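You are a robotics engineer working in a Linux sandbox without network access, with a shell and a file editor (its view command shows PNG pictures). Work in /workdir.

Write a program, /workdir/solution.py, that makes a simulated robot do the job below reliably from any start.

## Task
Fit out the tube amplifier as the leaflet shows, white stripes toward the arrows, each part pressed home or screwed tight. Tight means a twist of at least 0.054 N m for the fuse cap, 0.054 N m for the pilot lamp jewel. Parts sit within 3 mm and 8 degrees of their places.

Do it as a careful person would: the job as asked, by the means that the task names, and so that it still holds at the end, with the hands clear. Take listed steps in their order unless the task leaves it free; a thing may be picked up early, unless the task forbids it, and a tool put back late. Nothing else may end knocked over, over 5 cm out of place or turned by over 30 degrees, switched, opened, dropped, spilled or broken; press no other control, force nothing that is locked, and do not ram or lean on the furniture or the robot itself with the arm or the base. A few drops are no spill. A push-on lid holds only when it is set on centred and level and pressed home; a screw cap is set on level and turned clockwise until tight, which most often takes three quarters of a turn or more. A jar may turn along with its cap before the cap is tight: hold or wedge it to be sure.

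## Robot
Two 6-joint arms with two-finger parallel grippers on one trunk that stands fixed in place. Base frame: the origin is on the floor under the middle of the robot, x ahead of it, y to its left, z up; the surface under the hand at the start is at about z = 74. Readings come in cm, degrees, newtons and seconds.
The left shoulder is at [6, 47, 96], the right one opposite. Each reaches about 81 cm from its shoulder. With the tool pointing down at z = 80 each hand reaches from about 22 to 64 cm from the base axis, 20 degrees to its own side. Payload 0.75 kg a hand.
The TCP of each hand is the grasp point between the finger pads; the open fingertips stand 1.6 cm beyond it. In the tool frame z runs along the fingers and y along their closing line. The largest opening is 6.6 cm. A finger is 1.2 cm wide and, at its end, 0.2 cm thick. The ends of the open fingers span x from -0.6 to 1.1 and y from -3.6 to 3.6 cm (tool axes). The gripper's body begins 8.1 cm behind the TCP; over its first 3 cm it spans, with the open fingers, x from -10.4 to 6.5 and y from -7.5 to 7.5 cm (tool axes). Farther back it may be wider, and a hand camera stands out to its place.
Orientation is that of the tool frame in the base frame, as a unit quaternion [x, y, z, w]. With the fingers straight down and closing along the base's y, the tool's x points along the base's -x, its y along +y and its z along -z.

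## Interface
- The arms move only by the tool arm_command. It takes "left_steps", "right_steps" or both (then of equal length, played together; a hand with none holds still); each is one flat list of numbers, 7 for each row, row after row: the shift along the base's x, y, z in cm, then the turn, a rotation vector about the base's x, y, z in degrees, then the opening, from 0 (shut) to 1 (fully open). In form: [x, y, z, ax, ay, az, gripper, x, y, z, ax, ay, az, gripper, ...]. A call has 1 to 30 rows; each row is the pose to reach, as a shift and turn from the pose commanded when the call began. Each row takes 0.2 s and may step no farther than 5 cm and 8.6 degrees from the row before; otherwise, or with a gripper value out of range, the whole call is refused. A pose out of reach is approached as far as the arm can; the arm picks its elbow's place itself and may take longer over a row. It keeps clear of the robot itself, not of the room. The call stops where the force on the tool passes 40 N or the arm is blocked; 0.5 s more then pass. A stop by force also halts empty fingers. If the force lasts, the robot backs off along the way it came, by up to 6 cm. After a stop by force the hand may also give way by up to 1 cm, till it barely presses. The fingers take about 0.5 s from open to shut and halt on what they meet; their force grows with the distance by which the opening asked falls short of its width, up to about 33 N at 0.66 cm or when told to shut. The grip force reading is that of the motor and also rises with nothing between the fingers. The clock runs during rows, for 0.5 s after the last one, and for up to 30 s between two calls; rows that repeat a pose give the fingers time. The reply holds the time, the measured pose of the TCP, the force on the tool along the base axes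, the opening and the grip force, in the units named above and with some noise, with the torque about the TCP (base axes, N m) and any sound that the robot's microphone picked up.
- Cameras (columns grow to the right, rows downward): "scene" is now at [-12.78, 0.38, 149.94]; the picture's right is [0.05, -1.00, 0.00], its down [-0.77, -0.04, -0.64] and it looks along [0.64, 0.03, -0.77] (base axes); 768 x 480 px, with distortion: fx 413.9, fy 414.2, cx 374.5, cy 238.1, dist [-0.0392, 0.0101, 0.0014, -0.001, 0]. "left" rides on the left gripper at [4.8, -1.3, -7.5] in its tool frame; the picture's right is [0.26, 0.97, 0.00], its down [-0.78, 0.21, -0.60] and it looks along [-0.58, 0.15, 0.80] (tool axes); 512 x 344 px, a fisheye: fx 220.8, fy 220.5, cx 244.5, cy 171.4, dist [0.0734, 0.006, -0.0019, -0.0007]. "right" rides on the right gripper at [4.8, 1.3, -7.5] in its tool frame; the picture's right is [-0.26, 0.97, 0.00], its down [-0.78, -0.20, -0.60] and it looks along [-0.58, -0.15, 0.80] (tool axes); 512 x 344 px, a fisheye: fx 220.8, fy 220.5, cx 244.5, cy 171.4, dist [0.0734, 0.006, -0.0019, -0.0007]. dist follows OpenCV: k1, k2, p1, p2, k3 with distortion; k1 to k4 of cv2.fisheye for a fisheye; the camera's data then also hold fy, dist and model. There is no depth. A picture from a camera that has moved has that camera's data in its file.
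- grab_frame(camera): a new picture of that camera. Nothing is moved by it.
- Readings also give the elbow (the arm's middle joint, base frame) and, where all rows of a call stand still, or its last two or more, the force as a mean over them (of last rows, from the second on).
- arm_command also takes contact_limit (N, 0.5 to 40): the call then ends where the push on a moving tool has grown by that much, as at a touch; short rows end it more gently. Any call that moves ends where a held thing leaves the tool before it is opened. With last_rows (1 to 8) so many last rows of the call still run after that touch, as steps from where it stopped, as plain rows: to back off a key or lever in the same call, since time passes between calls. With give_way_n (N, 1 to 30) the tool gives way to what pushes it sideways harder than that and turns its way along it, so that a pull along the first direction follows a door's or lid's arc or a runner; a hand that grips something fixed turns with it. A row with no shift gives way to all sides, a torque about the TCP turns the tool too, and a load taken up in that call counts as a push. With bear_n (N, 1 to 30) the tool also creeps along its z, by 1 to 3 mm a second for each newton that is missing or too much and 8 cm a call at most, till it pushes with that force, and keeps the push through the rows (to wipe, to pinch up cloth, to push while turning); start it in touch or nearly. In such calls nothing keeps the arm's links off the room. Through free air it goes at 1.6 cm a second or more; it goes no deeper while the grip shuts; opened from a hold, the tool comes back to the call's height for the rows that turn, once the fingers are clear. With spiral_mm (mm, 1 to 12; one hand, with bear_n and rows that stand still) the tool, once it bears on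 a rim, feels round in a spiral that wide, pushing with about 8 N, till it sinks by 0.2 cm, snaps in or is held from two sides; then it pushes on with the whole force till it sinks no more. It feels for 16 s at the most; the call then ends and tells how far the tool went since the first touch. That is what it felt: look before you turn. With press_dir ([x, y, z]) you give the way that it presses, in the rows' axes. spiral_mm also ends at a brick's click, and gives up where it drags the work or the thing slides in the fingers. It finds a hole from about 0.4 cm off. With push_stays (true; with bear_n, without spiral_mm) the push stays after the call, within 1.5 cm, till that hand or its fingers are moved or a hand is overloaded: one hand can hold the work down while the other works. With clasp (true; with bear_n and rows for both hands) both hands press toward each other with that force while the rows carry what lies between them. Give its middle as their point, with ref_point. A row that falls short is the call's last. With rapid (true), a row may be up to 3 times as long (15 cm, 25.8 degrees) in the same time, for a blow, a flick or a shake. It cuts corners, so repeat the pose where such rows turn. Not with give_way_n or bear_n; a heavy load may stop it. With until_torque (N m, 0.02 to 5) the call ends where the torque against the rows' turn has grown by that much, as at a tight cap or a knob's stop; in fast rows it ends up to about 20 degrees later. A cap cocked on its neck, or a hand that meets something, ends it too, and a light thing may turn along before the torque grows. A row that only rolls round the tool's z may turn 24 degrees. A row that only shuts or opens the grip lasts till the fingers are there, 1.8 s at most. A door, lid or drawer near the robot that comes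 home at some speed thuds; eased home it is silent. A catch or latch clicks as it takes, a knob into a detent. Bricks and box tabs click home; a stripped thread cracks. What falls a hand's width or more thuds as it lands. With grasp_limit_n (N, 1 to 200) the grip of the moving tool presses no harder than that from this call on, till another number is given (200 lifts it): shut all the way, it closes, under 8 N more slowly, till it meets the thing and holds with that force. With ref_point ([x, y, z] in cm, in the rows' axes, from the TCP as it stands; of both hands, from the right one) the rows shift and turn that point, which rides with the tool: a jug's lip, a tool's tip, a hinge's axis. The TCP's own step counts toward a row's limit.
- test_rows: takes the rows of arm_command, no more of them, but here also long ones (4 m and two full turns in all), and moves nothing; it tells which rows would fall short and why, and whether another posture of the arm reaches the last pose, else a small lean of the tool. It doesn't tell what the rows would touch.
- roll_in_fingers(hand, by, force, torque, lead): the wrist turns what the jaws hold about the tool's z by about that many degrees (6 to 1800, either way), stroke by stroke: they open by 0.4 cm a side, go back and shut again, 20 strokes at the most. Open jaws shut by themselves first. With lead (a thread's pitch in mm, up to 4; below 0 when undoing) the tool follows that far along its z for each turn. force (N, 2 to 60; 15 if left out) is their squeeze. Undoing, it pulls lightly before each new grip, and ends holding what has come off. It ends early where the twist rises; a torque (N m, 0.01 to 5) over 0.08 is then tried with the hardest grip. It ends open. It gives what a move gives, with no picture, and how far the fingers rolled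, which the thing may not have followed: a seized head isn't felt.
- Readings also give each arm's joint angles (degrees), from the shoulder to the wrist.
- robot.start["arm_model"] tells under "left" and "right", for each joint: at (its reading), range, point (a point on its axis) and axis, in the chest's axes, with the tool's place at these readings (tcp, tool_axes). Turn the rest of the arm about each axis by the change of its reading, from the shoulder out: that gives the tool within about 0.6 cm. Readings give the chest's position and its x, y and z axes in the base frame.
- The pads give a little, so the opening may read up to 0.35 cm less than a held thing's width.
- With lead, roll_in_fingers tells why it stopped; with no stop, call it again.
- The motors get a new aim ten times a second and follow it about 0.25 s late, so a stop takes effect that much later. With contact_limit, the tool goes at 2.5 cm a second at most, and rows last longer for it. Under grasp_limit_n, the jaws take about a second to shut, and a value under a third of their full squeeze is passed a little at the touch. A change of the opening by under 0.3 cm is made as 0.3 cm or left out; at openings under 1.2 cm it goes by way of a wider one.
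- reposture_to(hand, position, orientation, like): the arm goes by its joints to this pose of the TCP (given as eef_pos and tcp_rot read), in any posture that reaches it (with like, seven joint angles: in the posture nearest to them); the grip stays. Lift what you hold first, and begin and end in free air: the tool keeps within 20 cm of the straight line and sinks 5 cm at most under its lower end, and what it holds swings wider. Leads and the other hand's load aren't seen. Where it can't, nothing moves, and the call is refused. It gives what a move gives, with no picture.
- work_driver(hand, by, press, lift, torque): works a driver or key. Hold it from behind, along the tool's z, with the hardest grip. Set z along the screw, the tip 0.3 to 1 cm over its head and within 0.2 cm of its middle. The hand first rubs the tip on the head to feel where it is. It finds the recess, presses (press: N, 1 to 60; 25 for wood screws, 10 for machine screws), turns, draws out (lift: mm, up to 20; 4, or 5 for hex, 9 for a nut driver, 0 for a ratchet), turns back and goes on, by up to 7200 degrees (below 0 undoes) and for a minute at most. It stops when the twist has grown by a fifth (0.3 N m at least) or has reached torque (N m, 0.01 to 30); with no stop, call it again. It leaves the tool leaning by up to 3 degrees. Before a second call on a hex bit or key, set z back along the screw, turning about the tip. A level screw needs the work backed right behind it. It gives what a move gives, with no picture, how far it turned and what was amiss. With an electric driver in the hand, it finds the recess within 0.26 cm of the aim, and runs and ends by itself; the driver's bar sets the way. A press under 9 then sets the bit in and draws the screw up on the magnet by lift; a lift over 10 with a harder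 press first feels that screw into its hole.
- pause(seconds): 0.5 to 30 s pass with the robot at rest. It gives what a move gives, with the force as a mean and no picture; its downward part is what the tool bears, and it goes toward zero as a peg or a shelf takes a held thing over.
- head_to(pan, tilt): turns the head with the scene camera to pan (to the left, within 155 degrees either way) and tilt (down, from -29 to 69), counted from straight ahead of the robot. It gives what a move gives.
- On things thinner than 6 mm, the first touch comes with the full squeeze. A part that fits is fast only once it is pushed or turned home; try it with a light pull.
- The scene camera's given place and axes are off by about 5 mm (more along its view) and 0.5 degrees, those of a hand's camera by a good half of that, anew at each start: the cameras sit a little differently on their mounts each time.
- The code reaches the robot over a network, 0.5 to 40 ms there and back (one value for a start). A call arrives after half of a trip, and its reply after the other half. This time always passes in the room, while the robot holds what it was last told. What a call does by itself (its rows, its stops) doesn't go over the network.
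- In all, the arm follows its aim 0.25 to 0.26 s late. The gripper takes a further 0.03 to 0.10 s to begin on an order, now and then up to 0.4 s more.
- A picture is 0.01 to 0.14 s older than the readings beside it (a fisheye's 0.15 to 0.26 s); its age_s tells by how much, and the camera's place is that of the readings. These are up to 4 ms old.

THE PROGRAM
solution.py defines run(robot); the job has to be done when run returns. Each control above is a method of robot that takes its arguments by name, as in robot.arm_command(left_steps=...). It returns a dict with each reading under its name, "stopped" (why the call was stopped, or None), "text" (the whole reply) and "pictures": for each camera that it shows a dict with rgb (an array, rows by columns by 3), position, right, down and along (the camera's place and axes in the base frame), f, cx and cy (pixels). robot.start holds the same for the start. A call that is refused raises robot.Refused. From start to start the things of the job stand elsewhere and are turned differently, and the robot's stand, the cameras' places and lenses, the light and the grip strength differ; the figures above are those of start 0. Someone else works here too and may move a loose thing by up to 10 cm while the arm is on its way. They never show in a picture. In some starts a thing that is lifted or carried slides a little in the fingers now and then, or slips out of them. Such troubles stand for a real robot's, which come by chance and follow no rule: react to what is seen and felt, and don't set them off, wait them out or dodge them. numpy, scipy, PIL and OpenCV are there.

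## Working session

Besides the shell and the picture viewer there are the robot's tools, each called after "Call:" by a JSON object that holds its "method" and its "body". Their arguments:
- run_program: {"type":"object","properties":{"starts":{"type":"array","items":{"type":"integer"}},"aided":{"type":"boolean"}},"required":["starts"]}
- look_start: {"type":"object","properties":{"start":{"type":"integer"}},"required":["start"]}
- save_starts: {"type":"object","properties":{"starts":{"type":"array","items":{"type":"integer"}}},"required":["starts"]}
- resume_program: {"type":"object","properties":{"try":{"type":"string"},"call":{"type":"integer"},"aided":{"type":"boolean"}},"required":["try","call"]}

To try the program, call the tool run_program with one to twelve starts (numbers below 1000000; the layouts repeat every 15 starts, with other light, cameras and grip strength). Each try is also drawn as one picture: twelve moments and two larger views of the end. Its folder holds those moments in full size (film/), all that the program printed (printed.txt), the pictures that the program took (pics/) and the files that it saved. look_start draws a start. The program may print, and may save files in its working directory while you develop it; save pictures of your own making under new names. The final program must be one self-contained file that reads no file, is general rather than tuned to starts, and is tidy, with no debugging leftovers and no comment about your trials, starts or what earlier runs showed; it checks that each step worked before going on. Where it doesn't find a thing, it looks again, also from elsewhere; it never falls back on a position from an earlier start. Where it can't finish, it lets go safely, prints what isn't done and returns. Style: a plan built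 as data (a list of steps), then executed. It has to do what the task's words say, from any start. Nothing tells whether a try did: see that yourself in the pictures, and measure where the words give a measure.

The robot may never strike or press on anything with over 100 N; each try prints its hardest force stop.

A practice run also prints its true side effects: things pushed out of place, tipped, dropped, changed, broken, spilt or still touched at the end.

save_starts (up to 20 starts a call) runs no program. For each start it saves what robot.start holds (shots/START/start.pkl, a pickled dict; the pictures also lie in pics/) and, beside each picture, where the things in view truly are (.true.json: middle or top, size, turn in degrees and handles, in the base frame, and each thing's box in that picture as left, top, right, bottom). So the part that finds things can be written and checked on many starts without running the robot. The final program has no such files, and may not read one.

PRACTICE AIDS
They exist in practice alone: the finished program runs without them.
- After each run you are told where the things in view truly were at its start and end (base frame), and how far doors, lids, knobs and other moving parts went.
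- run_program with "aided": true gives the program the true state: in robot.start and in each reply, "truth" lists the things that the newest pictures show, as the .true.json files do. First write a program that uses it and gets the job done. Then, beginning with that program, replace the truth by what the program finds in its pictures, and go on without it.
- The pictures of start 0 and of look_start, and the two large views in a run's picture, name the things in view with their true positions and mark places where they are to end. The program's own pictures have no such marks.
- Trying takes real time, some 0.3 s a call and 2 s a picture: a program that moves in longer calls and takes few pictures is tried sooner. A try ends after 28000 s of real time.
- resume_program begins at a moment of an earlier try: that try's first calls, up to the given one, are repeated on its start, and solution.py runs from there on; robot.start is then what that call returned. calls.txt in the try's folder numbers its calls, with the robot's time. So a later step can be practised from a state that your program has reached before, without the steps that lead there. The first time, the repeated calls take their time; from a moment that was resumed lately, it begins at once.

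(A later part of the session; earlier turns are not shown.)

```bash
cd /workdir && cat src/70_fitter.py
```

```text
# ---------------------------------------------------------------- doing the job

PARKED = (22.0, 51.0, 105.0)
HEAD_VIEWS = [(0, 48), (18, 52), (-18, 52), (0, 38)]  # pan and tilt in degrees
CALIBRATION_VIEWS = [  # the left tool's place in the chassis frame, its heading and lean in degrees
    ((-10, -6, 15), -20, 10), ((-8, -7, 12), -55, 5), ((-4, -9, 11), -45, 35), ((-13, -6, 12), 10, 30),
    ((-16, -4, 12), -30, -10), ((-15, -6, 11), -75, 20), ((-8, -9, 9), -10, 10), ((-12, -8, 15), -35, 40)]
SEARCH_VIEWS = [((28, 34, 99), 0), ((30, 12, 99), 0), ((46, 36, 101), 0), ((48, 30, 101), -50)]  # place, heading
STRIPE_HEADINGS = rad(np.arange(-150, 151, 15))
SURE_STRIPE = 9.0  # log-odds
FAIR_COST = 20.0  # if the nearer arm's best move costs more, the other arm is considered as well
HOPS = 2 * [(0, 0), (0, 0), (-1, 0), (0, 0), (1, 0), (0, 1), (0, -1)]  # where a part is aimed, try after try
FIRM, SLID = (0.08, 0.08, 0.8), (0.45, 6.0)  # how far a part may have slid (cm) and tilted (degrees) in the fingers
COAXING_FORCE, SEATING_FORCE, PRESS_FORCE = 15.0, 30.0, 35.0
TIGHT = 0.06  # N m: by so much the twist has to grow
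SCREW_TURNS = (3.0, 7.0)  # the least and the most that the hand turns,
SCREW_SQUEEZE = (12.0, 22.0)  # and how hard it grips by then; the fingers slip at about 0.01 N m for each newton
MOST_STROKES = 240
FEELING_STEP = rad(21)  # the twist is read this often, as it rises and falls with the facets of a cap
ROLLED_OFF = 0.4  # how far the fingers may roll aside on a cap before they grip it afresh


@dataclass
class Load:
    """A part in a hand: its pose in the tool frame as first known and as last seen, and where it came from."""
    part: Part
    grip: Grip
    taken: np.ndarray
    held: np.ndarray
    origin: np.ndarray

    @property
    def foot(self):
        return self.held[:3, 3]


def attempt(robot, action, *arguments):
    """Carry out an action; False, with the reason printed, if it doesn't work out."""
    try:
        action(*arguments)
    except (Trouble, robot.Refused) as trouble:
        print(f"{action.__name__}: {trouble}")
        return False
    return True


def checked(moved, arm):
    if not moved:
        raise Trouble(f"the {arm.side} arm was stopped: {arm.reply['stopped']}")


def upright(frame):
    return pose(frame[:3, 3], rot_z(yaw_of(frame)))


class Fitter:
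    """The robot at the bench."""

    def __init__(self, robot):
        self.robot, self.bench = robot, Bench()
        self.arms = [Arm(robot, side) for side in SHOULDERS]
        self.head_error = np.eye(4)  # how the scene camera sits otherwise than it is said to
        self.loads = {}
        self.attempts = []  # the moves made so far for the seat in hand

    # ------------------------------------------------------------ getting about

    def other(self, arm):
        return self.arms[arm is self.arms[0]]

    def travel(self, arm, goal, opening=None):
        """Bring the tool, with what it holds, to a pose from above. The fingers move only once it has risen."""
        load, change = self.loads.get(arm), (opening or arm.opening) - arm.opening
        points = hand_points(*arm.opening + np.linspace(0, change, int(abs(change) + 1.7)))
        if load:
            points = np.vstack([points, apply(load.held, hull_points(load.part.kind))])
        up, onward = find_way(arm, self.bench.room(load and load.part, self.other(arm)), goal, points)
        if up and abs(change) > 0.3:
            checked(arm.follow(up), arm)
            up = []
        checked(arm.follow(up + onward, 2, opening), arm)

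    def lift(self, arm, height):
        checked(arm.line_to(raised(arm.tool, height), pace=0.7), arm)

    def park(self, arm):
        goal = tool_pose(np.multiply(PARKED, [1, arm.sign, 1]), 0)
        if norm(arm.tool[:3, 3] - goal[:3, 3]) > 5:
            self.travel(arm, goal)
        if arm.was_stopped:
            arm.swing_to(arm.joints)

    def clear_for(self, arm):
        self.park(self.other(arm))
        if arm.was_stopped and arm not in self.loads:
            self.park(arm)

    # ------------------------------------------------------------ looking round

    def scene(self, pan, tilt):
        self.robot.head_to(pan=pan, tilt=tilt)
        picture = Picture(self.robot.grab_frame(camera="scene")["pictures"]["scene"])
        picture.pose = picture.pose @ self.head_error
        return picture

    def set_up(self):
        """Find the chassis, and calibrate the arms and the scene camera on it."""
        bench, views = self.bench, []
        for arm in self.arms:
            arm.swing_to(arm.joints_for(tool_pose(np.multiply(PARKED, [1, arm.sign, 1]), 0)))
        for view in HEAD_VIEWS:
            scene = self.scene(*view)
            scene_fix = find_chassis(scene)
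            if scene_fix is not None:
                break
        else:
            raise Trouble("the chassis is not to be seen")
        bench.chassis = level_chassis(scene, scene_fix)
        for arm in self.arms:
            home, count = arm.tool, 0
            arm.line_to(tool_pose([42, 24 * arm.sign, 99], 0, rad(15)))
            for place, heading, lean in CALIBRATION_VIEWS:
                tool = tool_pose(apply(bench.chassis, np.multiply(place, [arm.sign, 1, 1])),
                                 arm.sign * rad(heading), rad(lean))
                while arm.joints_for(tool) is None:
                    tool[:2, 3] += 0.02 * (SHOULDERS[arm.side] - tool[:3, 3])[:2]
                checked(arm.line_to(tool), arm)
                picture = arm.look()
                fix = fix_on_chassis(picture, inverse(bench.chassis) @ picture.pose, 1.0, rad(3), 2.0 if count else 3.5)
                if fix is not None:
                    views.append((arm, picture.joints, fix))
                    bench.chassis, count = calibrate(views, bench.chassis), count + 1
            arm.line_to(raised(arm.tool, 4), home)
            if count < 5:
                raise Trouble(f"the {arm.side} hand's camera can't make out the chassis")
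        self.head_error = inverse(scene.pose) @ bench.chassis @ scene_fix.camera

    def survey(self):
        """Look for the parts that are not fitted yet: with the head, and if need be with the hands."""
        bench = self.bench
        for arm in self.arms:
            self.park(arm)
        bench.parts = [part for part in bench.parts if part.fitted or part.kind not in LOOSE_PARTS]
        for view in HEAD_VIEWS:
            picture = self.scene(*view)
            fix = fix_on_chassis(picture, inverse(bench.chassis) @ picture.pose, 0.3, rad(0.4), others=bench.parts)
            if fix is not None:
                picture.pose = bench.chassis @ fix.camera
            if bench.search(picture):
                return
        for arm, (place, heading) in itertools.product(self.arms, SEARCH_VIEWS):
            self.clear_for(arm)
            self.travel(arm, tool_pose(np.multiply(place, [1, arm.sign, 1]), arm.sign * rad(heading), rad(-10)))
            if bench.search(arm.look()):
                return

    def inspect(self, arm, part):
        """Look at a part from ever new sides till its stripe is found; its neighbours' are noted on the way."""
        room, (radius, low, high) = self.bench.room(), part.kind.stripe
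        views = {heading: vantage(arm, room, part.place + rot_z(heading) @ [-radius - 0.1, 0, (low + high) / 2],
                                  heading, (12, 14, 16, 18, 21), (42, 52, 32, 62))
                 for heading in STRIPE_HEADINGS if part.certainty < SURE_STRIPE and heading not in part.viewed}
        views = {heading: tool for heading, tool in views.items() if tool is not None}
        while views and part.certainty < SURE_STRIPE:
            part.viewed.append(max(views, key=part.worth_of_view))
            self.travel(arm, views.pop(part.viewed[-1]), FULL_OPENING)
            picture = arm.look()
            for other in self.bench.waiting(part.kind):
                if self.bench.locate(other, [picture], 0.3):
                    other.frame = other.frame @ other.sight_stripe(other.frame, picture, self.bench.others(other))

    # ------------------------------------------------------------ taking and holding a part

    def take(self, arm, part, grip):
        """Grip a standing part."""
        bench = self.bench
        self.travel(arm, raised(grip.tool(part.place), grip.clear), grip.opening)
        pictures = [arm.look()]
        if not bench.locate(part, pictures, 0.5):
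            bench.doubt(part)
            raise Trouble(f"the {part.kind.name} is not where it was")
        tool = grip.tool(part.place)
        arm.settle(raised(tool, grip.clear - 0.5), grip.pad, across=0.25, height=0.6, tries=3)
        checked(arm.line_to(raised(tool, 1.0), pace=0.8), arm)
        pictures.append(arm.look())
        if not (bench.locate(part, pictures[1:], 0.15, 0.28) and bench.locate(part, pictures, 0.1, 0.28)):
            raise Trouble(f"the {part.kind.name} is not between the fingers")
        tool = grip.tool(part.place)
        arm.settle(raised(tool, 0.8), grip.pad, across=0.15, height=0.45, tries=3)
        arm.lower(tool, grip.pad, step=0.45)
        arm.settle(tool, grip.pad, across=0.12, height=0.2, tries=3)
        held = self.close_on(arm, part.frame, grip)
        self.loads[arm] = Load(part, grip, held, held, upright(arm.tool @ held))

    @staticmethod
    def close_on(arm, frame, grip):
        """Shut the fingers on a part that has this pose; tells its pose in the tool frame, as they centre it."""
        arm.shut()
        if not -0.5 < arm.opening - grip.width < 0.3:
            raise Trouble(f"the fingers did not close on the {grip.kind.name}")
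        held = inverse(arm.tool) @ frame
        held[1, 3] = 0.0
        held[:3, :3] = rot_vec(np.cross(held[:3, 2], held[:3, 2] * [1, 0, 1])) @ held[:3, :3]
        return held

    def fit_load(self, arm, pictures):
        """The held part's pose and how well it fits the pictures, and whether it has slid in the fingers."""
        load, across = self.loads[arm], arm.tool[:3, 1]
        kind, views = load.part.kind, [picture.carried_to(arm.tool) for picture in pictures]
        if kind is FUSE:
            for view in views:
                view.hands = []  # the rough outline of the fingers would cover its upper cap

        def fit(held, ahead, along, tilt):
            guess = arm.tool @ held
            onward, foot = np.cross(across, guess[:3, 2]), guess[:3, 3] - apply(arm.tool, load.grip.pad)
            freedom = ([np.r_[shift, 0, 0, 0] for shift in (0.1 * across, ahead * onward, along * guess[:3, 2])]
                       + tilts(foot, rad(tilt) * across, rad(0.7) * onward))
            return fit_part(kind, guess, views, freedom, self.bench.others(load.part))

        firm = fit(load.taken, *FIRM)
        starts = [load.taken, load.held] + [load.taken @ pose(-sunk * UP) for sunk in (0.8, 1.6, 2.4)
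                                            if sunk < kind.height - load.grip.height]
        slid = max((fit(held, min(0.25, kind.radius / 3), *SLID) for held in starts), key=lambda entry: entry[1])
        return (*slid, True) if slid[1] > firm[1] + 0.06 else (*firm, False)

    def view_load(self, arm):
        """See how the part lies in the hand. Tells where the chassis is seen."""
        load, pictures = self.loads[arm], [arm.look()]
        frame, score, slid = self.fit_load(arm, pictures)
        while (slid or score < 0.3) and len(pictures) < 3:  # only what stays the same against a new background counts
            self.lift(arm, 0.6)
            pictures.append(arm.look())
            frame, score, slid = self.fit_load(arm, pictures)
        if score < 0.22:
            raise Trouble(f"the {load.part.kind.name} is not to be seen in the hand")
        load.held = inverse(arm.tool) @ frame
        if load.part.kind.stripe:
            turn = load.part.sight_stripe(frame, pictures[-1], self.bench.others(load.part), held=True)
            load.taken, load.held, load.origin = load.taken @ turn, load.held @ turn, load.origin @ turn
        return self.bench.chassis_in(pictures[-1])

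    def let_go(self, arm):
        """Open the fingers and rise clear of the part, which stays as it stands."""
        load = self.loads.pop(arm)
        load.part.frame = upright(arm.tool @ load.held)
        arm.open_to(load.grip.opening)
        self.lift(arm, load.grip.clear)

    def enter(self, arm, hole, depth, push=0.0):
        """Lower the held part into a hole of this depth, helped by a push (N); on meeting the rim, aim anew.

        hole gives the part's pose in it from where the chassis is seen. Tells that pose.
        """
        load, chassis = self.loads[arm], self.bench.chassis
        kind = load.part.kind

        def aim():
            tool = hole(chassis) @ inverse(load.held)
            if arm.joints_for(tool) is None or self.bench.room(load.part).clearance(tool, load.grip.width) < -0.3:
                raise Trouble(f"the {kind.name} can't be set in with this grip")
            return tool

        for _ in range(3):
            self.clear_for(arm)
            self.travel(arm, raised(aim(), depth + 2.5))
            chassis = self.view_load(arm)
            if norm(difference(aim(), arm.tool)[3:]) < rad(12):
                break
        pushes = 0
        for hop in HOPS:
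            checked(arm.line_to(raised(aim(), depth + 1.6), pace=0.5), arm)
            arm.settle(raised(aim(), depth + 1.3), load.foot, across=0.2, tries=2)
            chassis = self.view_load(arm)
            tool = pose(0.13 * rot_z(load.grip.heading) @ [*hop, 0]) @ aim()
            if norm(difference(tool, arm.tool)[3:]) > rad(2):
                checked(arm.line_to(raised(tool, depth + 1.6), pace=0.5), arm)
            arm.settle(raised(tool, depth + 0.9), load.foot, tries=8)
            height = arm.lower(tool, load.foot, depth, max(0.35, depth / 10))
            leeway = 0.6 if height < depth - 0.15 else 0.25
            if push and 0.52 * depth < height < depth + 0.1 and norm(arm.aside_of(tool, load.foot)) < leeway:
                arm.press(load.foot, push)
                height, pushes = arm.height_over(tool, load.foot), pushes + 1
            if height < 0.52 * depth and norm(arm.aside_of(tool, load.foot)) < 0.6:
                return hole(chassis)
            arm.relax()
            self.lift(arm, depth + 1.0 - height)
            if push and arm.height_over(tool, load.foot) < depth - 0.15:  # the seat holds it fast
                return hole(chassis)
            if pushes > 3:
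                break
        raise Trouble(f"the {kind.name} does not find its seat")

    def put_back(self, arm):
        """Stand the held part where it came from: in its hole in the rack, or on the table."""
        load = self.loads[arm]
        depth = 0.0 if load.part.rack is None else RACK_Z - load.part.kind.stand
        self.clear_for(arm)
        if norm(apply(arm.tool, load.foot) - load.origin[:3, 3]) < 0.5 * depth:
            arm.lower(load.origin @ inverse(load.held), load.foot, depth)
        elif not (depth and attempt(self.robot, self.enter, arm, lambda _: load.origin, depth)):
            tool = load.origin @ inverse(load.taken if depth else load.held)
            self.travel(arm, raised(tool, depth + 2))
            arm.lower(raised(tool, -0.2), load.foot)
        arm.relax()
        self.let_go(arm)
        load.part.frame[2, 3] = load.part.kind.stand
        load.part.doubt_stripe()

    def turn_in_place(self, arm, angle):
        """Turn the held part where it stands, and let go of it."""
        load = self.loads[arm]
        axis, start = pose(load.origin[:3, 3]), arm.tool
        turns = [axis @ pose(turn=rot_z(turn)) @ inverse(axis) for turn in np.linspace(0, angle, 30)]
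        checked(arm.line_to(*[turn @ start for turn in turns], pace=1.4, push=2), arm)
        load.origin = turns[-1] @ load.origin
        self.put_back(arm)

    # ------------------------------------------------------------ fastening a part

    def press_home(self, arm, seat):
        """Press the held part till it snaps in. If it doesn't, draw it upright; then let it right itself."""
        load = self.loads[arm]
        kind, grip = load.part.kind, load.grip
        for failures in range(5):
            if arm.heard_snap:
                return
            if failures:
                tool = seat @ inverse(load.held)
                arm.settle(raised(tool, arm.height_over(tool, load.foot)), load.foot, tries=3)
            if failures > 1:
                off = self.fit_load(arm, [arm.look()])[0][:3, 3] - seat[:3, 3]
                if norm(off[:2]) > 0.35 or not -0.3 < off[2] < 0.35 * (kind.rim - kind.home) + 0.15:
                    break
                frame = raised(upright(seat), 0.1)
                arm.open_to(grip.opening)
                arm.line_to(frame @ inverse(load.taken), pace=0.5)
                arm.settle(frame @ inverse(load.taken), grip.pad, across=0.1, height=0.3)
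                load.held = self.close_on(arm, frame, grip)
            arm.press(load.foot, PRESS_FORCE)
        if not arm.heard_snap:
            raise Trouble(f"the {kind.name} does not snap in")

    def screw_down(self, arm, seat):
        """Turn the held part clockwise, stroke by stroke, till the fingers slip on it; False if no twist builds up."""
        load = self.loads[arm]
        load.grip.heading = yaw_of(arm.tool) + np.pi
        grip, foot, room = load.grip, seat[:3, 3] - 0.5 * load.part.kind.short * UP, self.bench.room(load.part)
        first, last = (stroke_end(arm, room, grip, foot, way) for way in (1, -1))
        start, turns, felt = 0.0, 0.0, np.zeros((0, 2))
        for stroke in range(MOST_STROKES):
            arm.shut(np.interp(turns, SCREW_TURNS, SCREW_SQUEEZE))
            on_part, gripped, reached = abs(arm.opening - grip.width) < 0.3, arm.tool, start
            stops = np.linspace(start, last, int((start - last) / FEELING_STEP) + 2 + stroke % 2)[1:]
            for reached in stops if on_part else []:
                before = arm.tool
                moved = arm.line_to(grip.tool(foot, reached), push=3)
                turns += wrap(yaw_of(before) - yaw_of(arm.tool)) / (2 * np.pi)
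                felt = np.vstack([felt, (turns, arm.twist)])
                if not moved or norm(arm.aside_of(gripped, grip.pad)) > ROLLED_OFF:
                    break
            arm.relax()
            if turns > SCREW_TURNS[0]:
                free, late = felt[felt[:, 0] < 1.2, 1], felt[felt[:, 0] > turns - 0.7, 1]
                if late.mean() - free.mean() > TIGHT:
                    return True
            if turns > SCREW_TURNS[1]:
                break
            arm.open_to(grip.opening)
            arm.line_to(*[grip.tool(foot, turn) for turn in np.arange(first, reached - 0.01, -rad(6))[::-1]])
            arm.settle(grip.tool(foot, first), grip.pad, across=0.1, height=0.12, tries=4)
            start = first
        return False

    def see_in_seat(self, arm, part, seat):
        """Where a hand's camera sees a seat of the chassis, the part's pose in it, and whether it is there at all."""
        picture, kind = arm.look(), part.kind
        seen = self.bench.chassis_in(picture) @ seat
        play = rad(3 if kind.rocks else 1) * np.eye(3)[:2]
        frame, score = fit_part(kind, seen, [picture], shifts(0.04, 0.04, 0.15) + tilts(-1.4 * UP, *play),
                                self.bench.others(part), PLATE_Z + kind.rim if kind is FUSE else 0.0)
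        return seen, frame, score > 0.3

    def straighten(self, arm, seat):
        """Draw the held part upright in its seat, and press it down again."""
        load = self.loads[arm]
        for _ in range(5):
            seen, frame, there = self.see_in_seat(arm, load.part, seat)
            if not there or norm(frame[:2, 2]) < rad(1.2):
                return
            load.held = inverse(arm.tool) @ frame
            middle = apply(load.held, load.grip.height * UP)
            arm.settle(seen @ inverse(load.held), middle, across=0.06, tries=3)
            arm.sounds.clear()
            arm.press(middle, SEATING_FORCE)

    def check(self, arm, part, seat):
        """See that a part sits in its seat; if the first look leaves doubt, look again from elsewhere."""
        if self.see_in_seat(arm, part, seat)[2]:
            return
        for heading in rad([-45, 0, -90, 45]) * arm.sign:
            tool = vantage(arm, self.bench.room(), part.place + part.kind.height * UP, heading, (12, 15), (62, 52, 72))
            if tool is not None:
                self.clear_for(arm)
                self.travel(arm, tool)
                if self.see_in_seat(arm, part, seat)[2]:
                    return
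        self.bench.parts.remove(part)
        raise Trouble(f"the {part.kind.name} is not to be seen in its seat")

    # ------------------------------------------------------------ one part from start to end

    def choose(self, kind, seat):
        """The arm and the move by which a part of this kind gets to its seat most easily."""
        bench, best = self.bench, (None, Move(np.inf, None, None, 0))
        parts = bench.waiting(kind)
        if not parts:
            raise Trouble(f"no {kind.name} is to be seen")
        for arm in sorted(self.arms, key=lambda arm: norm(SHOULDERS[arm.side] - parts[0].place)):
            if best[1].cost < FAIR_COST:
                break
            self.clear_for(arm)
            for part in parts if kind.stripe else []:
                self.inspect(arm, part)
            at_seat = grip_costs(arm, bench.room(), kind, raised(seat, kind.short)[:3, 3])
            if kind.fastening == "screw":
                at_seat = with_strokes(at_seat)
            if kind.stripe:
                at_seat = at_seat + blindness(arm, seat)
            for part in parts:
                at_part = grip_costs(arm, bench.room(part), kind, part.place) + self.misgivings(part)
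                best = min(best, (arm, plan_move(part, at_part, at_seat, seat)), key=lambda entry: entry[1].cost)
        if best[0] is None:
            raise Trouble(f"no {kind.name} can be brought to its place")
        return best

    def misgivings(self, part):
        """Costs by lean and heading for a part with a doubtful stripe, and for grips like those that failed."""
        costs = 0.5 * max(0, SURE_STRIPE - part.certainty) if part.kind.stripe else 0.0
        for place, grip in self.attempts:
            if norm(place - part.place) < 2:
                unlike = ((LEANS[:, None] - grip.lean) / rad(12)) ** 2 + (wrap(HEADINGS - grip.heading) / rad(20)) ** 2
                costs = costs + 1 + 3 * np.exp(-unlike)
        return costs

    def fetch(self, kind, seat):
        """Take a part for a seat, turning it first if need be. Tells the arm, and the yaw that it gets there."""
        for _ in range(4):
            arm, move = self.choose(kind, seat)
            self.attempts.append((move.part.place, move.grip))
            self.take(arm, move.part, move.grip)
            if not move.in_place:
                self.lift(arm, 3.0)
                return arm, yaw_of(seat) if kind.stripe else yaw_of(move.part.frame) + move.turn
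            self.turn_in_place(arm, move.turn)
            self.attempts.pop()
        raise Trouble(f"the {kind.name} can't be turned to suit")

    def fit(self, kind, spot):
        """Fit a part of a kind at a spot of the chassis."""
        chassis = self.bench.chassis
        arm, yaw = self.fetch(kind, chassis @ pose([*spot[:2], kind.home]))
        load, seat = self.loads[arm], pose([*spot[:2], kind.home], rot_z(yaw - yaw_of(chassis)))
        arm.sounds.clear()
        seen = self.enter(arm, lambda chassis: chassis @ raised(seat, kind.short),
                          kind.rim - kind.home - kind.short, COAXING_FORCE * (kind.fastening == "snap"))
        if kind.fastening == "snap":
            self.press_home(arm, seen)
        if kind.rocks:
            self.straighten(arm, seat)
        slack = kind.fastening == "screw" and not self.screw_down(arm, seen)
        self.let_go(arm)
        load.part.frame, load.part.fitted = chassis @ seat, True
        self.check(arm, load.part, seat)
        if slack:
            raise Trouble(f"the {kind.name} does not get tight")
        self.attempts.clear()

    def free_hands(self):
        """Put back what the hands hold, and open them."""
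        for arm in self.arms:
            if arm.grip == 0:
                arm.relax()
            if arm in self.loads and arm.opening > 0.5 * self.loads[arm].grip.width:
                self.lift(arm, 2)
                self.put_back(arm)
            elif arm.grip == 0:
                if arm in self.loads:
                    self.loads.pop(arm).part.doubt_stripe()
                arm.open_to(arm.opening + 1.2)

    def recover(self):
        self.free_hands()
        self.survey()
```

```bash
cd /workdir && cat src/30_arm.py && cat dev/logs.py && cat build.sh
```

```text
# ---------------------------------------------------------------- the arms

SHOULDERS = {"left": np.array([6.0, 47.0, 96.0]), "right": np.array([6.0, -47.0, 96.0])}
UPPER_ARM, FOREARM, HAND = np.array([6.0, 0.0, 30.0]), 30.0, 20.0
FULL_OPENING = 6.6
JOINT_LOW = rad([-170, -100, 22, -170, -100, -170])
JOINT_HIGH = rad([170, 68, 170, 170, 120, 170])
JITTER_ONWARD = rad([0.04, 0.08, 0.15, 0.14, 0.14, 0.2])
JITTER_BACK = rad([0.06, 0.25, 0.27, 0.18, 0.18, 0.25])
STIFFNESS = np.array([180.0, 265.0, 330.0, 50.0, 95.0, 20.0])
ERROR_SPREAD = np.r_[rad([1.5, 1, 1, 3, 3, 4]), [0.15] * 3, rad([0.3, 0.3]), [0.45] * 3, rad([0.3] * 3)]
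VIEW_NOISE = np.r_[[0.04] * 3, rad([0.08, 0.12, 0.08])]


def forward(joints):
    """The tool's pose from the shoulder, for waist, shoulder, elbow, roll, pitch and tool roll."""
    upper = rot_z(joints[0]) @ rot_y(joints[1])
    fore = upper @ rot_y(joints[2])
    turn = fore @ rot_z(joints[3]) @ rot_y(joints[4]) @ rot_z(joints[5])
    return pose(upper @ UPPER_ARM + FOREARM * fore[:, 2] + HAND * turn[:, 2], turn)


def backward(tool):
    """The joints for a tool pose from the shoulder, elbow up and wrist bent down; None out of reach."""
    wrist = tool[:3, 3] - HAND * tool[:3, 2]
    span, upper = norm(wrist), norm(UPPER_ARM)
    if not 8 < span < upper + FOREARM:
        return None
    crook = np.arctan2(UPPER_ARM[0], UPPER_ARM[2])
    bend = np.arccos((span ** 2 - upper ** 2 - FOREARM ** 2) / (2 * upper * FOREARM))
    waist = np.arctan2(wrist[1], wrist[0])
    shoulder = (np.arccos(wrist[2] / span) - crook
                - np.arctan2(FOREARM * np.sin(bend), upper + FOREARM * np.cos(bend)))
    rest = (rot_z(waist) @ rot_y(shoulder + bend + crook)).T @ tool[:3, :3]
    return np.array([waist, shoulder, bend + crook, np.arctan2(rest[1, 2], rest[0, 2]),
                     np.arccos(np.clip(rest[2, 2], -1, 1)), np.arctan2(rest[2, 1], -rest[2, 0])])


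def lead(joints, way):
    """How far the aims have to lead joints that move this way (+1, -1, or 0 to rest): sag and friction."""
    upper = rot_y(joints[1])
    fore = upper @ rot_y(joints[2])
    on_elbow = 0.65 * fore[0, 2] + 0.25 * (fore @ rot_z(joints[3]) @ rot_y(joints[4]))[0, 2]
    on_shoulder = on_elbow + (upper @ UPPER_ARM)[0] / FOREARM
    sag = np.array([0, 0.03 + 1.07 * on_shoulder, 0.73 * on_elbow - 0.13, 0, 0.07, 0])
    friction = np.array([0.13, 0.38 + 0.59 * on_shoulder, 0.25 + 0.25 * on_elbow, 0.13, 0.19, 0.15])
    return rad(way * friction - sag)


class Arm:
    """One arm. Its poses are true ones: the readings corrected by what the calibration found.

    errors holds the joints' offsets, the shoulder's shift and tilt, and the camera's shift and turn.
    aim holds the joints that are commanded (only roughly after a stop), way the direction in which each went last.
    """

    def __init__(self, robot, side):
        self.robot, self.side = robot, side
        self.sign = 1 if side == "left" else -1
        self.errors = np.zeros(len(ERROR_SPREAD))
        self.sounds, self.was_stopped = [], False
        self.take(robot.start)
        self.aim, self.way, self.grip = self.joints.copy(), np.zeros(6), FULL_OPENING
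        self.mount = inverse(self.read_pose) @ Picture(robot.start["pictures"][side]).pose

    def take(self, reply):
        """Keep this arm's readings from a reply."""
        self.reply = reply
        self.read_pose = pose(reply[self.side + "_eef_pos"],
                              Rotation.from_quat(reply[self.side + "_tcp_rot"]).as_matrix())
        self.joints = backward(pose(-SHOULDERS[self.side]) @ self.read_pose)
        if self.joints is None:
            self.joints = rad(np.delete(reply[self.side + "_joint angles"], 2))
            self.joints[[0, 3, 5]] *= -self.sign
        self.opening = reply[self.side + "_opening"]
        self.twist = -self.read_pose[:3, 2] @ reply[self.side + "_moment"]
        self.sounds += re.findall(r"heard: (.*)", reply["text"])

    def shoulder(self, errors):
        return pose(SHOULDERS[self.side] + errors[6:9], rot_vec([*errors[9:11], 0]))

    def tool_at(self, joints, errors=None):
        errors = self.errors if errors is None else errors
        return self.shoulder(errors) @ forward(joints + errors[:6])

    def camera_in_tool(self, errors=None):
        return nudged(self.mount, (self.errors if errors is None else errors)[11:])

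    @property
    def tool(self):
        return self.tool_at(self.joints)

    @property
    def elbow(self):
        waist, shoulder = (self.joints + self.errors[:6])[:2]
        return apply(self.shoulder(self.errors), rot_z(waist) @ rot_y(shoulder) @ UPPER_ARM)

    def joints_for(self, tool):
        """The joint readings at which the tool has this pose; None where it can't."""
        joints = backward(inverse(self.shoulder(self.errors)) @ tool)
        if joints is None:
            return None
        joints -= self.errors[:6]
        return joints if np.all((joints > JOINT_LOW) & (joints < JOINT_HIGH)) else None

    def effect(self, point):
        """How a point that rides with the tool shifts and turns with each joint."""
        here = self.tool @ pose(point)
        return np.array([difference(self.tool_at(self.joints + 1e-4 * axis) @ pose(point), here) / 1e-4
                         for axis in np.eye(6)]).T

    def strain(self, point):
        """How far the aims have to lead the joints for a point of the tool to bear down with one newton."""
        return -0.01 * self.effect(point)[2] / STIFFNESS

    def look(self):
        """A new picture of the hand's camera, posed by the arm's model."""
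        picture = Picture(self.robot.grab_frame(camera=self.side)["pictures"][self.side])
        picture.joints, picture.tool, picture.opening = self.joints, self.tool, self.opening
        picture.pose = picture.tool @ self.camera_in_tool()
        picture.hands = [(picture.tool, picture.opening)]
        return picture

    def swing_to(self, joints):
        """Go by the joints through free air. This also pins down which pose is commanded."""
        self.aim, self.way, self.was_stopped = joints + lead(joints, 0), np.zeros(6), False
        tool, like = forward(self.aim), np.degrees(self.aim)
        like[[0, 3, 5]] *= -self.sign
        self.take(self.robot.reposture_to(
            hand=self.side, position=(tool[:3, 3] + SHOULDERS[self.side]).tolist(),
            orientation=Rotation.from_matrix(tool[:3, :3]).as_quat().tolist(), like=np.insert(like, 2, 0).tolist()))

    def send(self, aims, rest=0, grip=None, pace=4.5, **options):
        """Drive through a list of joint aims, then rest for so many rows; False if that is cut short."""
        if grip is not None:
            self.grip = grip
        rows = []
        for start, aim in zip([self.aim, *aims], aims):
            for count in itertools.count(1):
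                between = np.linspace(start, aim, count + 1)
                steps = np.array([difference(forward(b), forward(a)) for a, b in zip(between, between[1:])])
                if norm(steps[:, :3], axis=1).max() < pace and norm(steps[:, 3:], axis=1).max() < rad(8):
                    break
            rows += list(between[1:])
        rows += rows[-1:] * rest
        for first in range(0, len(rows), 30):
            origin, numbers = forward(self.aim), []
            for self.aim in rows[first:first + 30]:
                step = difference(forward(self.aim), origin)
                numbers += [*step[:3], *np.degrees(step[3:]), np.clip(self.grip / FULL_OPENING, 0, 1)]
            self.take(self.robot.arm_command(**{self.side + "_steps": [float(v) for v in numbers]}, **options))
            if self.reply["stopped"]:
                self.aim, self.way, self.was_stopped = self.joints + lead(self.joints, 0), np.zeros(6), True
                return False
        return True

    def open_to(self, opening):
        self.send([self.aim], 3, opening)

    def shut(self, squeeze=200):
        self.send([self.aim], 3, 0, grasp_limit_n=squeeze)

    def relax(self):
        """Command the pose that the arm is in, so that it neither pushes nor creeps."""
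        self.way = np.zeros(6)
        return self.send([self.joints + lead(self.joints, 0)], 1, pace=1.5)

    def line_to(self, *tools, pace=3.0, rest=2, push=0.0):
        """Move the tool in straight lines through these poses, by about pace cm a row, as far as it can reach."""
        path, last = [], self.tool
        for tool in tools:
            step = difference(tool, last)
            count = int(max(norm(step[:3]) / pace, norm(step[3:]) / rad(min(6.5, 6 * pace)))) + 1
            path += [self.joints_for(nudged(last, step * (i + 1) / count)) for i in range(count)]
            last = tool
        return self.follow([joints for joints in path if joints is not None], rest, gently=pace < 1.5, push=push)

    def follow(self, path, rest=2, grip=None, gently=False, push=0.0):
        """Drive the joints along a path, bearing down with push newtons; gently, their slack is taken up first."""
        aims, strain = [], push * self.strain([0, 0, 0])
        for before, joints in zip([self.joints, *path], path):
            if np.any(joints != before):
                self.way = np.clip((joints - before) / rad(0.03), -1, 1)
            if gently and not aims:
                aims += [before + lead(before, 0.8 * self.way) + strain] * 2
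            aims.append(joints + lead(joints, self.way) + strain)
        return self.send(aims, rest, grip)

    def step_toward(self, tool, point, across, height):
        """One step that puts a point of the tool in place while as few joints as can be have to break loose."""
        weights = 1 / np.r_[across, across, height, rad([1.2] * 3)]
        wanted = difference(tool @ pose(point), self.tool @ pose(point)) * weights
        effect = self.effect(point) * weights[:, None]
        best = (np.inf, None)
        for chosen in itertools.product((False, True), repeat=6):
            chosen, change = np.array(chosen), np.zeros(6)
            if chosen.any():
                part = effect[:, chosen]
                change[chosen] = np.linalg.solve(part.T @ part + np.eye(chosen.sum()) / rad(3) ** 2, part.T @ wanted)
                jitter = norm(effect, axis=0) * np.where(change * self.way > 0, JITTER_ONWARD, JITTER_BACK)
                cost = np.sum((effect @ change - wanted) ** 2) + 0.7 * np.sum(jitter[chosen] ** 2)
                best = min(best, (cost, change), key=lambda entry: entry[0])
        change = best[1]
        onward, way = change * self.way >= 0, np.where(change == 0, self.way, np.sign(change))
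        onward &= (change == 0) | (abs(self.way) == 1)
        self.way = way
        return self.send([np.where(onward, self.aim, self.joints + lead(self.joints, way)) + change], 2)

    def settle(self, tool, point, across=0.07, height=0.35, tries=6):
        """Creep up on a tool pose till a point that rides with the tool is within the tolerances."""
        for attempt in range(tries):
            off = apply(self.tool, point) - apply(tool, point)
            if (norm(off[:2]) < across * (1 + 0.15 * attempt) and abs(off[2]) < height
                    and norm(difference(self.tool, tool)[3:]) < rad(1.8)):
                break
            self.step_toward(tool, point, across, height)

    def height_over(self, tool, point):
        return apply(self.tool, point)[2] - apply(tool, point)[2]

    def aside_of(self, tool, point):
        return (apply(self.tool, point) - apply(tool, point)) * [1, 1, 0]

    def lower(self, tool, point, rim=0.0, step=0.35):
        """Lower a point along the plumb line to its place, or till it is stopped; tells how high it is left.

        It is steered closely down to a rim at that height over its place; below, what it meets may guide it.
        """
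        stalls, height = 0, self.height_over(tool, point)
        while height > 0.1 and stalls < 2:
            drop, aside = min(step, height), self.aside_of(tool, point)
            aside *= min(1.0, 0.2 / (norm(aside) + 1e-9)) if height < rim - 0.1 else 0.0
            if not self.step_toward(pose(aside) @ raised(tool, height - drop), point, 0.06, 0.1):
                return self.height_over(tool, point)
            before, height = height, self.height_over(tool, point)
            on_rim = rim > 0 and abs(height - rim) < 0.25 and norm(self.aside_of(tool, point)) > 0.14
            stalls = stalls + 1 + on_rim if before - height < 0.3 * drop else 0
        return height

    @property
    def heard_snap(self):
        return any(word in sound for sound in self.sounds for word in ("snap", "click"))

    def press(self, point, force, step=5.0):
        """Push a point of the tool straight down, ever harder up to force (N) or till something snaps in."""
        upright = self.tool
        weights = 1 / np.r_[[0.05] * 3, rad([0.5] * 3)]
        effect = self.effect(point)
        follow = np.linalg.solve((effect.T * weights ** 2) @ effect + np.eye(6) / rad(4) ** 2, effect.T * weights ** 2)
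        strain = self.strain(point)
        trim = lead(self.joints, np.sign(np.round(-follow[:, 2], 3)))
        for newtons in np.arange(step, force + 0.1, step):
            if self.heard_snap:
                break
            sunk = raised(upright, self.height_over(upright, point))
            change = follow @ difference(sunk @ pose(point), self.tool @ pose(point))
            trim += 0.6 * change * [1, 0, 0, 1, 1, 0]
            if not self.send([self.joints + change + trim + newtons * strain], 2, pace=0.6):
                break
        self.relax()


def calibrate(views, chassis):
    """Fit the arms' errors and the chassis pose to views of the chassis: (arm, joints, fix) each."""
    arms = list(dict.fromkeys(view[0] for view in views))
    size = len(ERROR_SPREAD)
    weights = [np.linalg.cholesky(np.linalg.inv(np.linalg.inv(fix.information) + np.diag(VIEW_NOISE ** 2))).T
               for _, _, fix in views]

    def unpack(values):
        errors = {arm: values[3 + i * size:3 + (i + 1) * size] * ERROR_SPREAD for i, arm in enumerate(arms)}
        return errors, nudged(chassis, [values[0], values[1], 0, 0, 0, rad(1.5) * values[2]])

    def misfit(values):
        errors, frame = unpack(values)
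        mounts = {arm: arm.camera_in_tool(errors[arm]) for arm in arms}
        return np.concatenate([values] + [
            weight @ difference(inverse(frame) @ arm.tool_at(joints, errors[arm]) @ mounts[arm], fix.camera)
            for weight, (arm, joints, fix) in zip(weights, views)])

    start = np.concatenate([np.zeros(3)] + [arm.errors / ERROR_SPREAD for arm in arms])
    errors, frame = unpack(least_squares(misfit, start, loss="soft_l1", f_scale=2.5, ftol=1e-4).x)
    for arm in arms:
        arm.errors = errors[arm]
    return frame


import sys,pickle,glob,os; sys.path.insert(0,'/workdir/dev')
from lib import *; from mont import mont
np.set_printoptions(precision=2,suppress=True,linewidth=220)
def load(run):
    f=open(f'/workdir/runs/{run}/log.pkl','rb'); out=[]
    while True:
        try: out.append(pickle.load(f))
        except EOFError: return out
def picfiles(run,cam):
    return sorted(glob.glob(f'/workdir/runs/{run}/pics/*_{cam}.png'),key=lambda a:int(os.path.basename(a).split('_')[0]))
def pictures(run,log=None):
    """call number -> Picture"""
    log=log or load(run); out={}; fs={c:picfiles(run,c) for c in ('left','right','scene')}; k={c:0 for c in fs}
    if not log[0][3]['pictures']:
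        for c in fs: k[c]=len(fs[c])-sum(c in r.get('pictures',{}) for n,nm,kw,r in log if not nm.startswith('note'))
    for n,name,kw,rep in log:
        if name.startswith('note'): continue
        if 'left_eef_pos' in rep: last=rep
        for c,p in rep.get('pictures',{}).items():
            if k[c]>=len(fs[c]): continue
            out[(n,c) if name=='start' else n]=(c,p,fs[c][k[c]],last); k[c]+=1
    return out
def getpic(e):
    c,p,f=e[:3]; P=Picture({**p,'rgb':cv2.imread(f)[...,::-1]}); P.cam=c; P.file=f; return P
def readpose(rep,h): return pose(rep[h+'_eef_pos'],Rotation.from_quat(rep[h+'_tcp_rot']).as_matrix())
class FakeRobot:
    def __init__(s,start): s.start=start
def arms_of(log,n=None):
    st=[r for k,nm,kw,r in log if nm=='note:state' and (n is None or k<=n)][-1]; arms={}
    for s in st[0]:
        a=arms[s]=Arm.__new__(Arm); a.side=s; a.sign=1 if s=='left' else -1
        a.errors,a.mount,a.aim,a.way=st[0][s][:4]; a.sounds=[]; a.take(log[0][3])
    return (arms,)+tuple(st[1:])
def posed(e,arms):
    p=getpic(e); a=arms[p.cam]; a.take(e[3]); p.joints=a.joints; p.opening=a.opening; p.tool=a.tool_at(p.joints); p.pose=p.tool@a.camera_in_tool(); p.hands=[(p.tool,p.opening)]; return p
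def canvas(p,s=3,gamma=0.7):
    im=np.clip(255*(p.rgb[...,::-1]/255.)**gamma,0,255).astype(np.uint8); return cv2.resize(im,None,fx=s,fy=s,interpolation=cv2.INTER_CUBIC)
def draw(im,px,s=3,col=(0,255,0),closed=False):
    cv2.polylines(im,[np.round(((np.asarray(px)+.5)*s-.5)*16).astype(np.int32)],closed,col,1,cv2.LINE_AA,4)
def ring(r,z,n=40):
    a=np.linspace(0,2*np.pi,n); return np.c_[r*np.cos(a),r*np.sin(a),z+0*a]
def truth_at(log,n):
    return [r for k,nm,kw,r in log if k<=n and not nm.startswith('note') and 'truth' in r][-1]['truth']

def crop(im,p,pt,half,s):
    u,v=p.project(np.array(pt,float)); u=int(np.clip(u*s,0,im.shape[1]));v=int(np.clip(v*s,0,im.shape[0])); im=cv2.copyMakeBorder(im,half,half,half,half,0); return im[v:v+2*half,u:u+2*half].copy()
def overlay(p,kind,F,s=5,half=200,gamma=0.75,both=False):
    im=canvas(p,s,gamma); raw=im.copy(); pcs=apply(F,edges_of(kind,apply(inverse(F),p.pose[:3,3])))
    hid=np.zeros(len(pcs),bool)
    for t,o in p.hands: hid|=behind_fingers(p,pcs,t,o).any(axis=1)
    for c,h in zip(pcs,hid): draw(im,p.project(c[1:3]),s,(0,0,255) if h else (0,255,0))
    c=apply(F,[0,0,kind.height/2])
    return np.hstack([crop(raw,p,c,half,s),crop(im,p,c,half,s)]) if both else crop(im,p,c,half,s)

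from types import SimpleNamespace as NS
KINDS={k.name:k for k in (POWER,RECTIFIER,CAPACITOR,PREAMP,FUSE,FUSE_CAP,SHIELD,JEWEL,KNOB)}
TN={POWER:'power',RECTIFIER:'rectif',CAPACITOR:'capac',PREAMP:'preamp',SHIELD:'shield',KNOB:'knob',FUSE:'fuse',FUSE_CAP:'fuse cap',JEWEL:'jewel'}
class Run:
    def __init__(s,run):
        s.name=run=run if '_' in run else [os.path.basename(r) for r in glob.glob('/workdir/runs/*_start'+run)][-1]
        s.log=load(run); s.P=pictures(run,s.log); s.looks={n:r for n,nm,k,r in s.log if nm=='note:look'}
        s.replies={n:r for n,nm,k,r in s.log if not nm.startswith('note')}
    def notes(s,name): return [(n,r) for n,nm,k,r in s.log if nm=='note:'+name]
    def pic(s,n):
        p=getpic(s.P[n])
        if n in s.looks: _,p.pose,p.hands=s.looks[n]; p.tool,p.opening=p.hands[0]
        return p
    def truth(s,n,kind,place):
        ts=[t for t in s.replies[n].get('truth',[]) if TN[kind] in t['name'] and norm(np.array(t['centre'][:2])-place[:2])<2.5]
        return ts[0] if ts else None
#!/bin/bash
# usage: build.sh [experiment.py]  -> dev build ; build.sh final -> final
cd /workdir
if [ "$1" = final ]; then cat src/*.py > solution.py; else cat src/*.py "$@" dev/harness.py > solution.py; fi
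cat src/*.py > dev/lib.py
python3 -c "import ast;ast.parse(open('solution.py').read())"
```

```bash
cd /workdir && cat runs/040_start122/pics/008_left.json; echo; cat runs/040_start122/pics/004_scene.json; echo; cat src/10_base.py | sed -n 1,200p; cat dev/mont.py; cat src/80_plan.py
```

```text
{"position": [42.68, 19.29, 101.15], "right": [0.0965, 0.9944, -0.0435], "down": [0.6919, -0.0357, 0.7211], "along": [0.7155, -0.0997, -0.6915], "f": 220.8, "cx": 244.5, "cy": 171.4, "fy": 220.5, "dist": [0.0734, 0.006, -0.0019, -0.0007], "model": "fisheye", "age_s": 0.192}
{"position": [-12.58, 0.01, 150.22], "right": [0.0004, -1.0, 0.0], "down": [-0.7429, -0.0003, -0.6694], "along": [0.6694, 0.0003, -0.7429], "f": 402.6, "cx": 374.5, "cy": 238.1, "fy": 403.0, "dist": [-0.0392, 0.0101, 0.0014, -0.001, 0], "model": "radial", "age_s": 0.03}
"""Fit out the tube amplifier as its leaflet shows.

Lengths are in cm, angles in radians unless a name says otherwise. Poses are 4 x 4 matrices.
"""
import itertools
import re
from copy import copy
from dataclasses import dataclass, field, replace

import cv2
import numpy as np
from scipy.ndimage import gaussian_filter, maximum_filter1d
from scipy.optimize import least_squares
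from scipy.spatial import cKDTree
from scipy.spatial.transform import Rotation

rad = np.radians
norm = np.linalg.norm
UP = np.array([0.0, 0.0, 1.0])


class Trouble(Exception):
    """A step did not work out."""


# ---------------------------------------------------------------- geometry

def rot_z(angle):
    c, s = np.cos(angle), np.sin(angle)
    return np.array([[c, -s, 0.0], [s, c, 0.0], [0.0, 0.0, 1.0]])


def rot_y(angle):
    c, s = np.cos(angle), np.sin(angle)
    return np.array([[c, 0.0, s], [0.0, 1.0, 0.0], [-s, 0.0, c]])


def rot_vec(vector):
    return cv2.Rodrigues(np.array(vector, float))[0]


def vec_of(matrix):
    return Rotation.from_matrix(matrix).as_rotvec()


def pose(place=(0, 0, 0), turn=None):
    result = np.eye(4)
    result[:3, 3] = place
    if turn is not None:
        result[:3, :3] = turn
    return result


def inverse(frame):
    return pose(-frame[:3, :3].T @ frame[:3, 3], frame[:3, :3].T)


def apply(frame, points):
    return np.asarray(points, float) @ frame[:3, :3].T + frame[:3, 3]


def nudged(frame, step):
    """The frame shifted by step[:3] and turned about its own origin by step[3:]."""
    return pose(frame[:3, 3] + step[:3], rot_vec(step[3:]) @ frame[:3, :3])


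def difference(frame, origin):
    """The step that nudges origin into frame."""
    return np.r_[frame[:3, 3] - origin[:3, 3], vec_of(frame[:3, :3] @ origin[:3, :3].T)]


def raised(frame, height):
    return pose(frame[:3, 3] + height * UP, frame[:3, :3])


def wrap(angle):
    return (angle + np.pi) % (2 * np.pi) - np.pi


def yaw_of(frame):
    return np.arctan2(frame[1, 0], frame[0, 0])


def tool_pose(place, heading, lean=0.0):
    """Fingers down, their tips swung out by lean toward heading; they close across the heading."""
    return pose(place, rot_z(heading) @ rot_y(np.pi - lean))


# ---------------------------------------------------------------- pictures

class Picture:
    """A camera's picture, with the best known pose of that camera (x right, y down, z along)."""

    def __init__(self, data):
        self.rgb = np.asarray(data["rgb"], np.float32)
        self.gray = self.rgb.mean(axis=2)
        self.focal = np.array([data["f"], data.get("fy", data["f"])])
        self.centre = np.array([data["cx"], data["cy"]])
        self.dist = np.array(data.get("dist", np.zeros(5)), float)
        self.fisheye = data.get("model") == "fisheye"
        axes = np.array([data["right"], data["down"], data["along"]], float).T
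        self.pose = pose(data["position"], Rotation.from_matrix(axes).as_matrix())
        self.hands = []

    def carried_to(self, tool):
        """This picture of a hand's camera, posed as if the hand had taken it with the tool there."""
        picture = copy(self)
        picture.pose, picture.hands = tool @ inverse(self.tool) @ self.pose, [(tool, self.opening)]
        return picture

    def project(self, points, camera=None):
        camera = self.pose if camera is None else camera
        local = (np.asarray(points, float) - camera[:3, 3]) @ camera[:3, :3]
        k = self.dist
        if self.fisheye:
            radius = np.maximum(np.hypot(local[..., 0], local[..., 1]), 1e-9)
            angle = np.arctan2(radius, local[..., 2])
            a2 = np.minimum(angle * angle, 2.5)
            bent = angle * (1 + a2 * (k[0] + a2 * (k[1] + a2 * (k[2] + a2 * k[3]))))
            return local[..., :2] * (bent / radius)[..., None] * self.focal + self.centre
        depth = np.maximum(local[..., 2], 1e-3)
        x, y = local[..., 0] / depth, local[..., 1] / depth
        r2 = np.minimum(x * x + y * y, 4.0)
        radial = 1 + r2 * (k[0] + r2 * (k[1] + r2 * k[4]))
        bent = np.stack([x * radial + 2 * k[2] * x * y + k[3] * (r2 + 2 * x * x),
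                         y * radial + 2 * k[3] * x * y + k[2] * (r2 + 2 * y * y)], -1)
        return bent * self.focal + self.centre

    def inside(self, pixels, margin=2):
        height, width = self.gray.shape
        u, v = pixels[..., 0], pixels[..., 1]
        within = (u > margin) & (u < width - 1 - margin) & (v > margin) & (v < height - 1 - margin)
        if self.fisheye:
            within &= np.hypot(u - width / 2, v - height / 2) < 0.485 * width
        return within

    def ray(self, pixel):
        """The direction in which a pixel looks."""
        if self.fisheye:
            bent = (np.asarray(pixel) - self.centre) / self.focal
            angles = np.linspace(0, 1.5, 300)
            angle = np.interp(norm(bent), angles * np.polyval([*self.dist[3::-1], 1], angles ** 2), angles)
            return self.pose[:3, :3] @ np.r_[np.sin(angle) * bent / norm(bent), np.cos(angle)]
        flat = cv2.undistortPoints((np.array([[pixel]], float) - self.centre) / self.focal, np.eye(3), self.dist)
        return self.pose[:3, :3] @ np.r_[flat.ravel(), 1] / norm(np.r_[flat.ravel(), 1])

    def point_at(self, pixel, height):
        """The point at this height that a pixel shows."""
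        ray = self.ray(pixel)
        return self.pose[:3, 3] + ray * (height - self.pose[2, 3]) / ray[2]

    def read(self, pixels, image=None):
        """The image's values at an array of pixel positions."""
        image = self.gray if image is None else image
        grid = pixels.reshape(-1, pixels.shape[-2], 2).astype(np.float32)
        values = cv2.remap(image, grid, None, cv2.INTER_CUBIC, borderMode=cv2.BORDER_REPLICATE)
        return np.maximum(values, 0).reshape(pixels.shape[:-1] + image.shape[2:])


def summit(scores):
    """Where a score map peaks, as (column, row) from its middle, and how high; None at its border."""
    row, col = np.unravel_index(np.argmax(scores), scores.shape)
    if not (0 < row < scores.shape[0] - 1 and 0 < col < scores.shape[1] - 1):
        return None, 0.0
    fine = [(a - c) / (2 * (a - 2 * b + c) - 1e-9)
            for a, b, c in (scores[row, col - 1:col + 2], scores[row - 1:row + 2, col])]
    return np.array([col, row]) + fine - (np.array(scores.shape[::-1]) - 1) / 2, scores[row, col]


import cv2,numpy as np
def mont(ims,cols,out,scale=1,labels=None):
    ims=[cv2.resize(i,None,fx=scale,fy=scale,interpolation=cv2.INTER_CUBIC) if scale!=1 else i.copy() for i in ims]
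    h=max(i.shape[0] for i in ims); w=max(i.shape[1] for i in ims)
    rows=(len(ims)+cols-1)//cols
    o=np.zeros((rows*h,cols*w,3),np.uint8)
    for k,i in enumerate(ims):
        if i.ndim==2: i=cv2.cvtColor(i,cv2.COLOR_GRAY2BGR)
        o[k//cols*h:k//cols*h+i.shape[0],k%cols*w:k%cols*w+i.shape[1]]=i
        if labels: cv2.putText(o,str(labels[k]),(k%cols*w+3,k//cols*h+14),0,0.45,(0,255,255),1,cv2.LINE_AA)
    cv2.imwrite(out,o)
# ---------------------------------------------------------------- the plan
# The leaflet's steps in their order; within a step, the far seats come first.

PLAN = [
    [(POWER, OCTALS[3]), (POWER, OCTALS[2]), (POWER, OCTALS[1]), (POWER, OCTALS[0])],
    [(RECTIFIER, OCTALS[4]), (CAPACITOR, OCTALS[5]), (CAPACITOR, OCTALS[6])],
    [(FUSE, FUSE_HOLDER), (PREAMP, NOVALS[2]), (PREAMP, NOVALS[1]), (PREAMP, NOVALS[0])],
    [(FUSE_CAP, FUSE_HOLDER), (SHIELD, NOVALS[2]), (SHIELD, NOVALS[1]), (SHIELD, NOVALS[0])],
    [(JEWEL, LAMP), (KNOB, SHAFTS[0]), (KNOB, SHAFTS[1]), (KNOB, SHAFTS[2])],
]
TRIES = 5


def execute(fitter, plan):
    """Work through the plan, up to the first step that can't be finished; tells the fittings that are left."""
    robot, left = fitter.robot, [fitting for step in plan for fitting in step]
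    for step in plan:
        for fitting in step:
            for _ in range(TRIES):
                if attempt(robot, fitter.fit, *fitting):
                    left.remove(fitting)
                    break
                if not any(attempt(robot, fitter.recover) for _ in range(2)):
                    return left
        if any(fitting in left for fitting in step):
            break
    return left


def run(robot):
    fitter = Fitter(robot)
    ready = attempt(robot, fitter.set_up) and attempt(robot, fitter.survey)
    left = execute(fitter, PLAN) if ready else [fitting for step in PLAN for fitting in step]
    if ready:
        attempt(robot, fitter.free_hands)
        for arm in fitter.arms:
            attempt(robot, fitter.park, arm)
    for kind, spot in left:
        print(f"Not done: the {kind.name} at {spot[0]:.1f}, {spot[1]:.1f} cm from the middle of the chassis.")
    if not left:
        print("All parts are fitted.")
```

Call:
{"method": "save_starts", "body": {"starts": [122]}}

```text
shots/122: start.pkl, pics/000_scene.true.json, pics/000_right.true.json, pics/000_left.true.json
```

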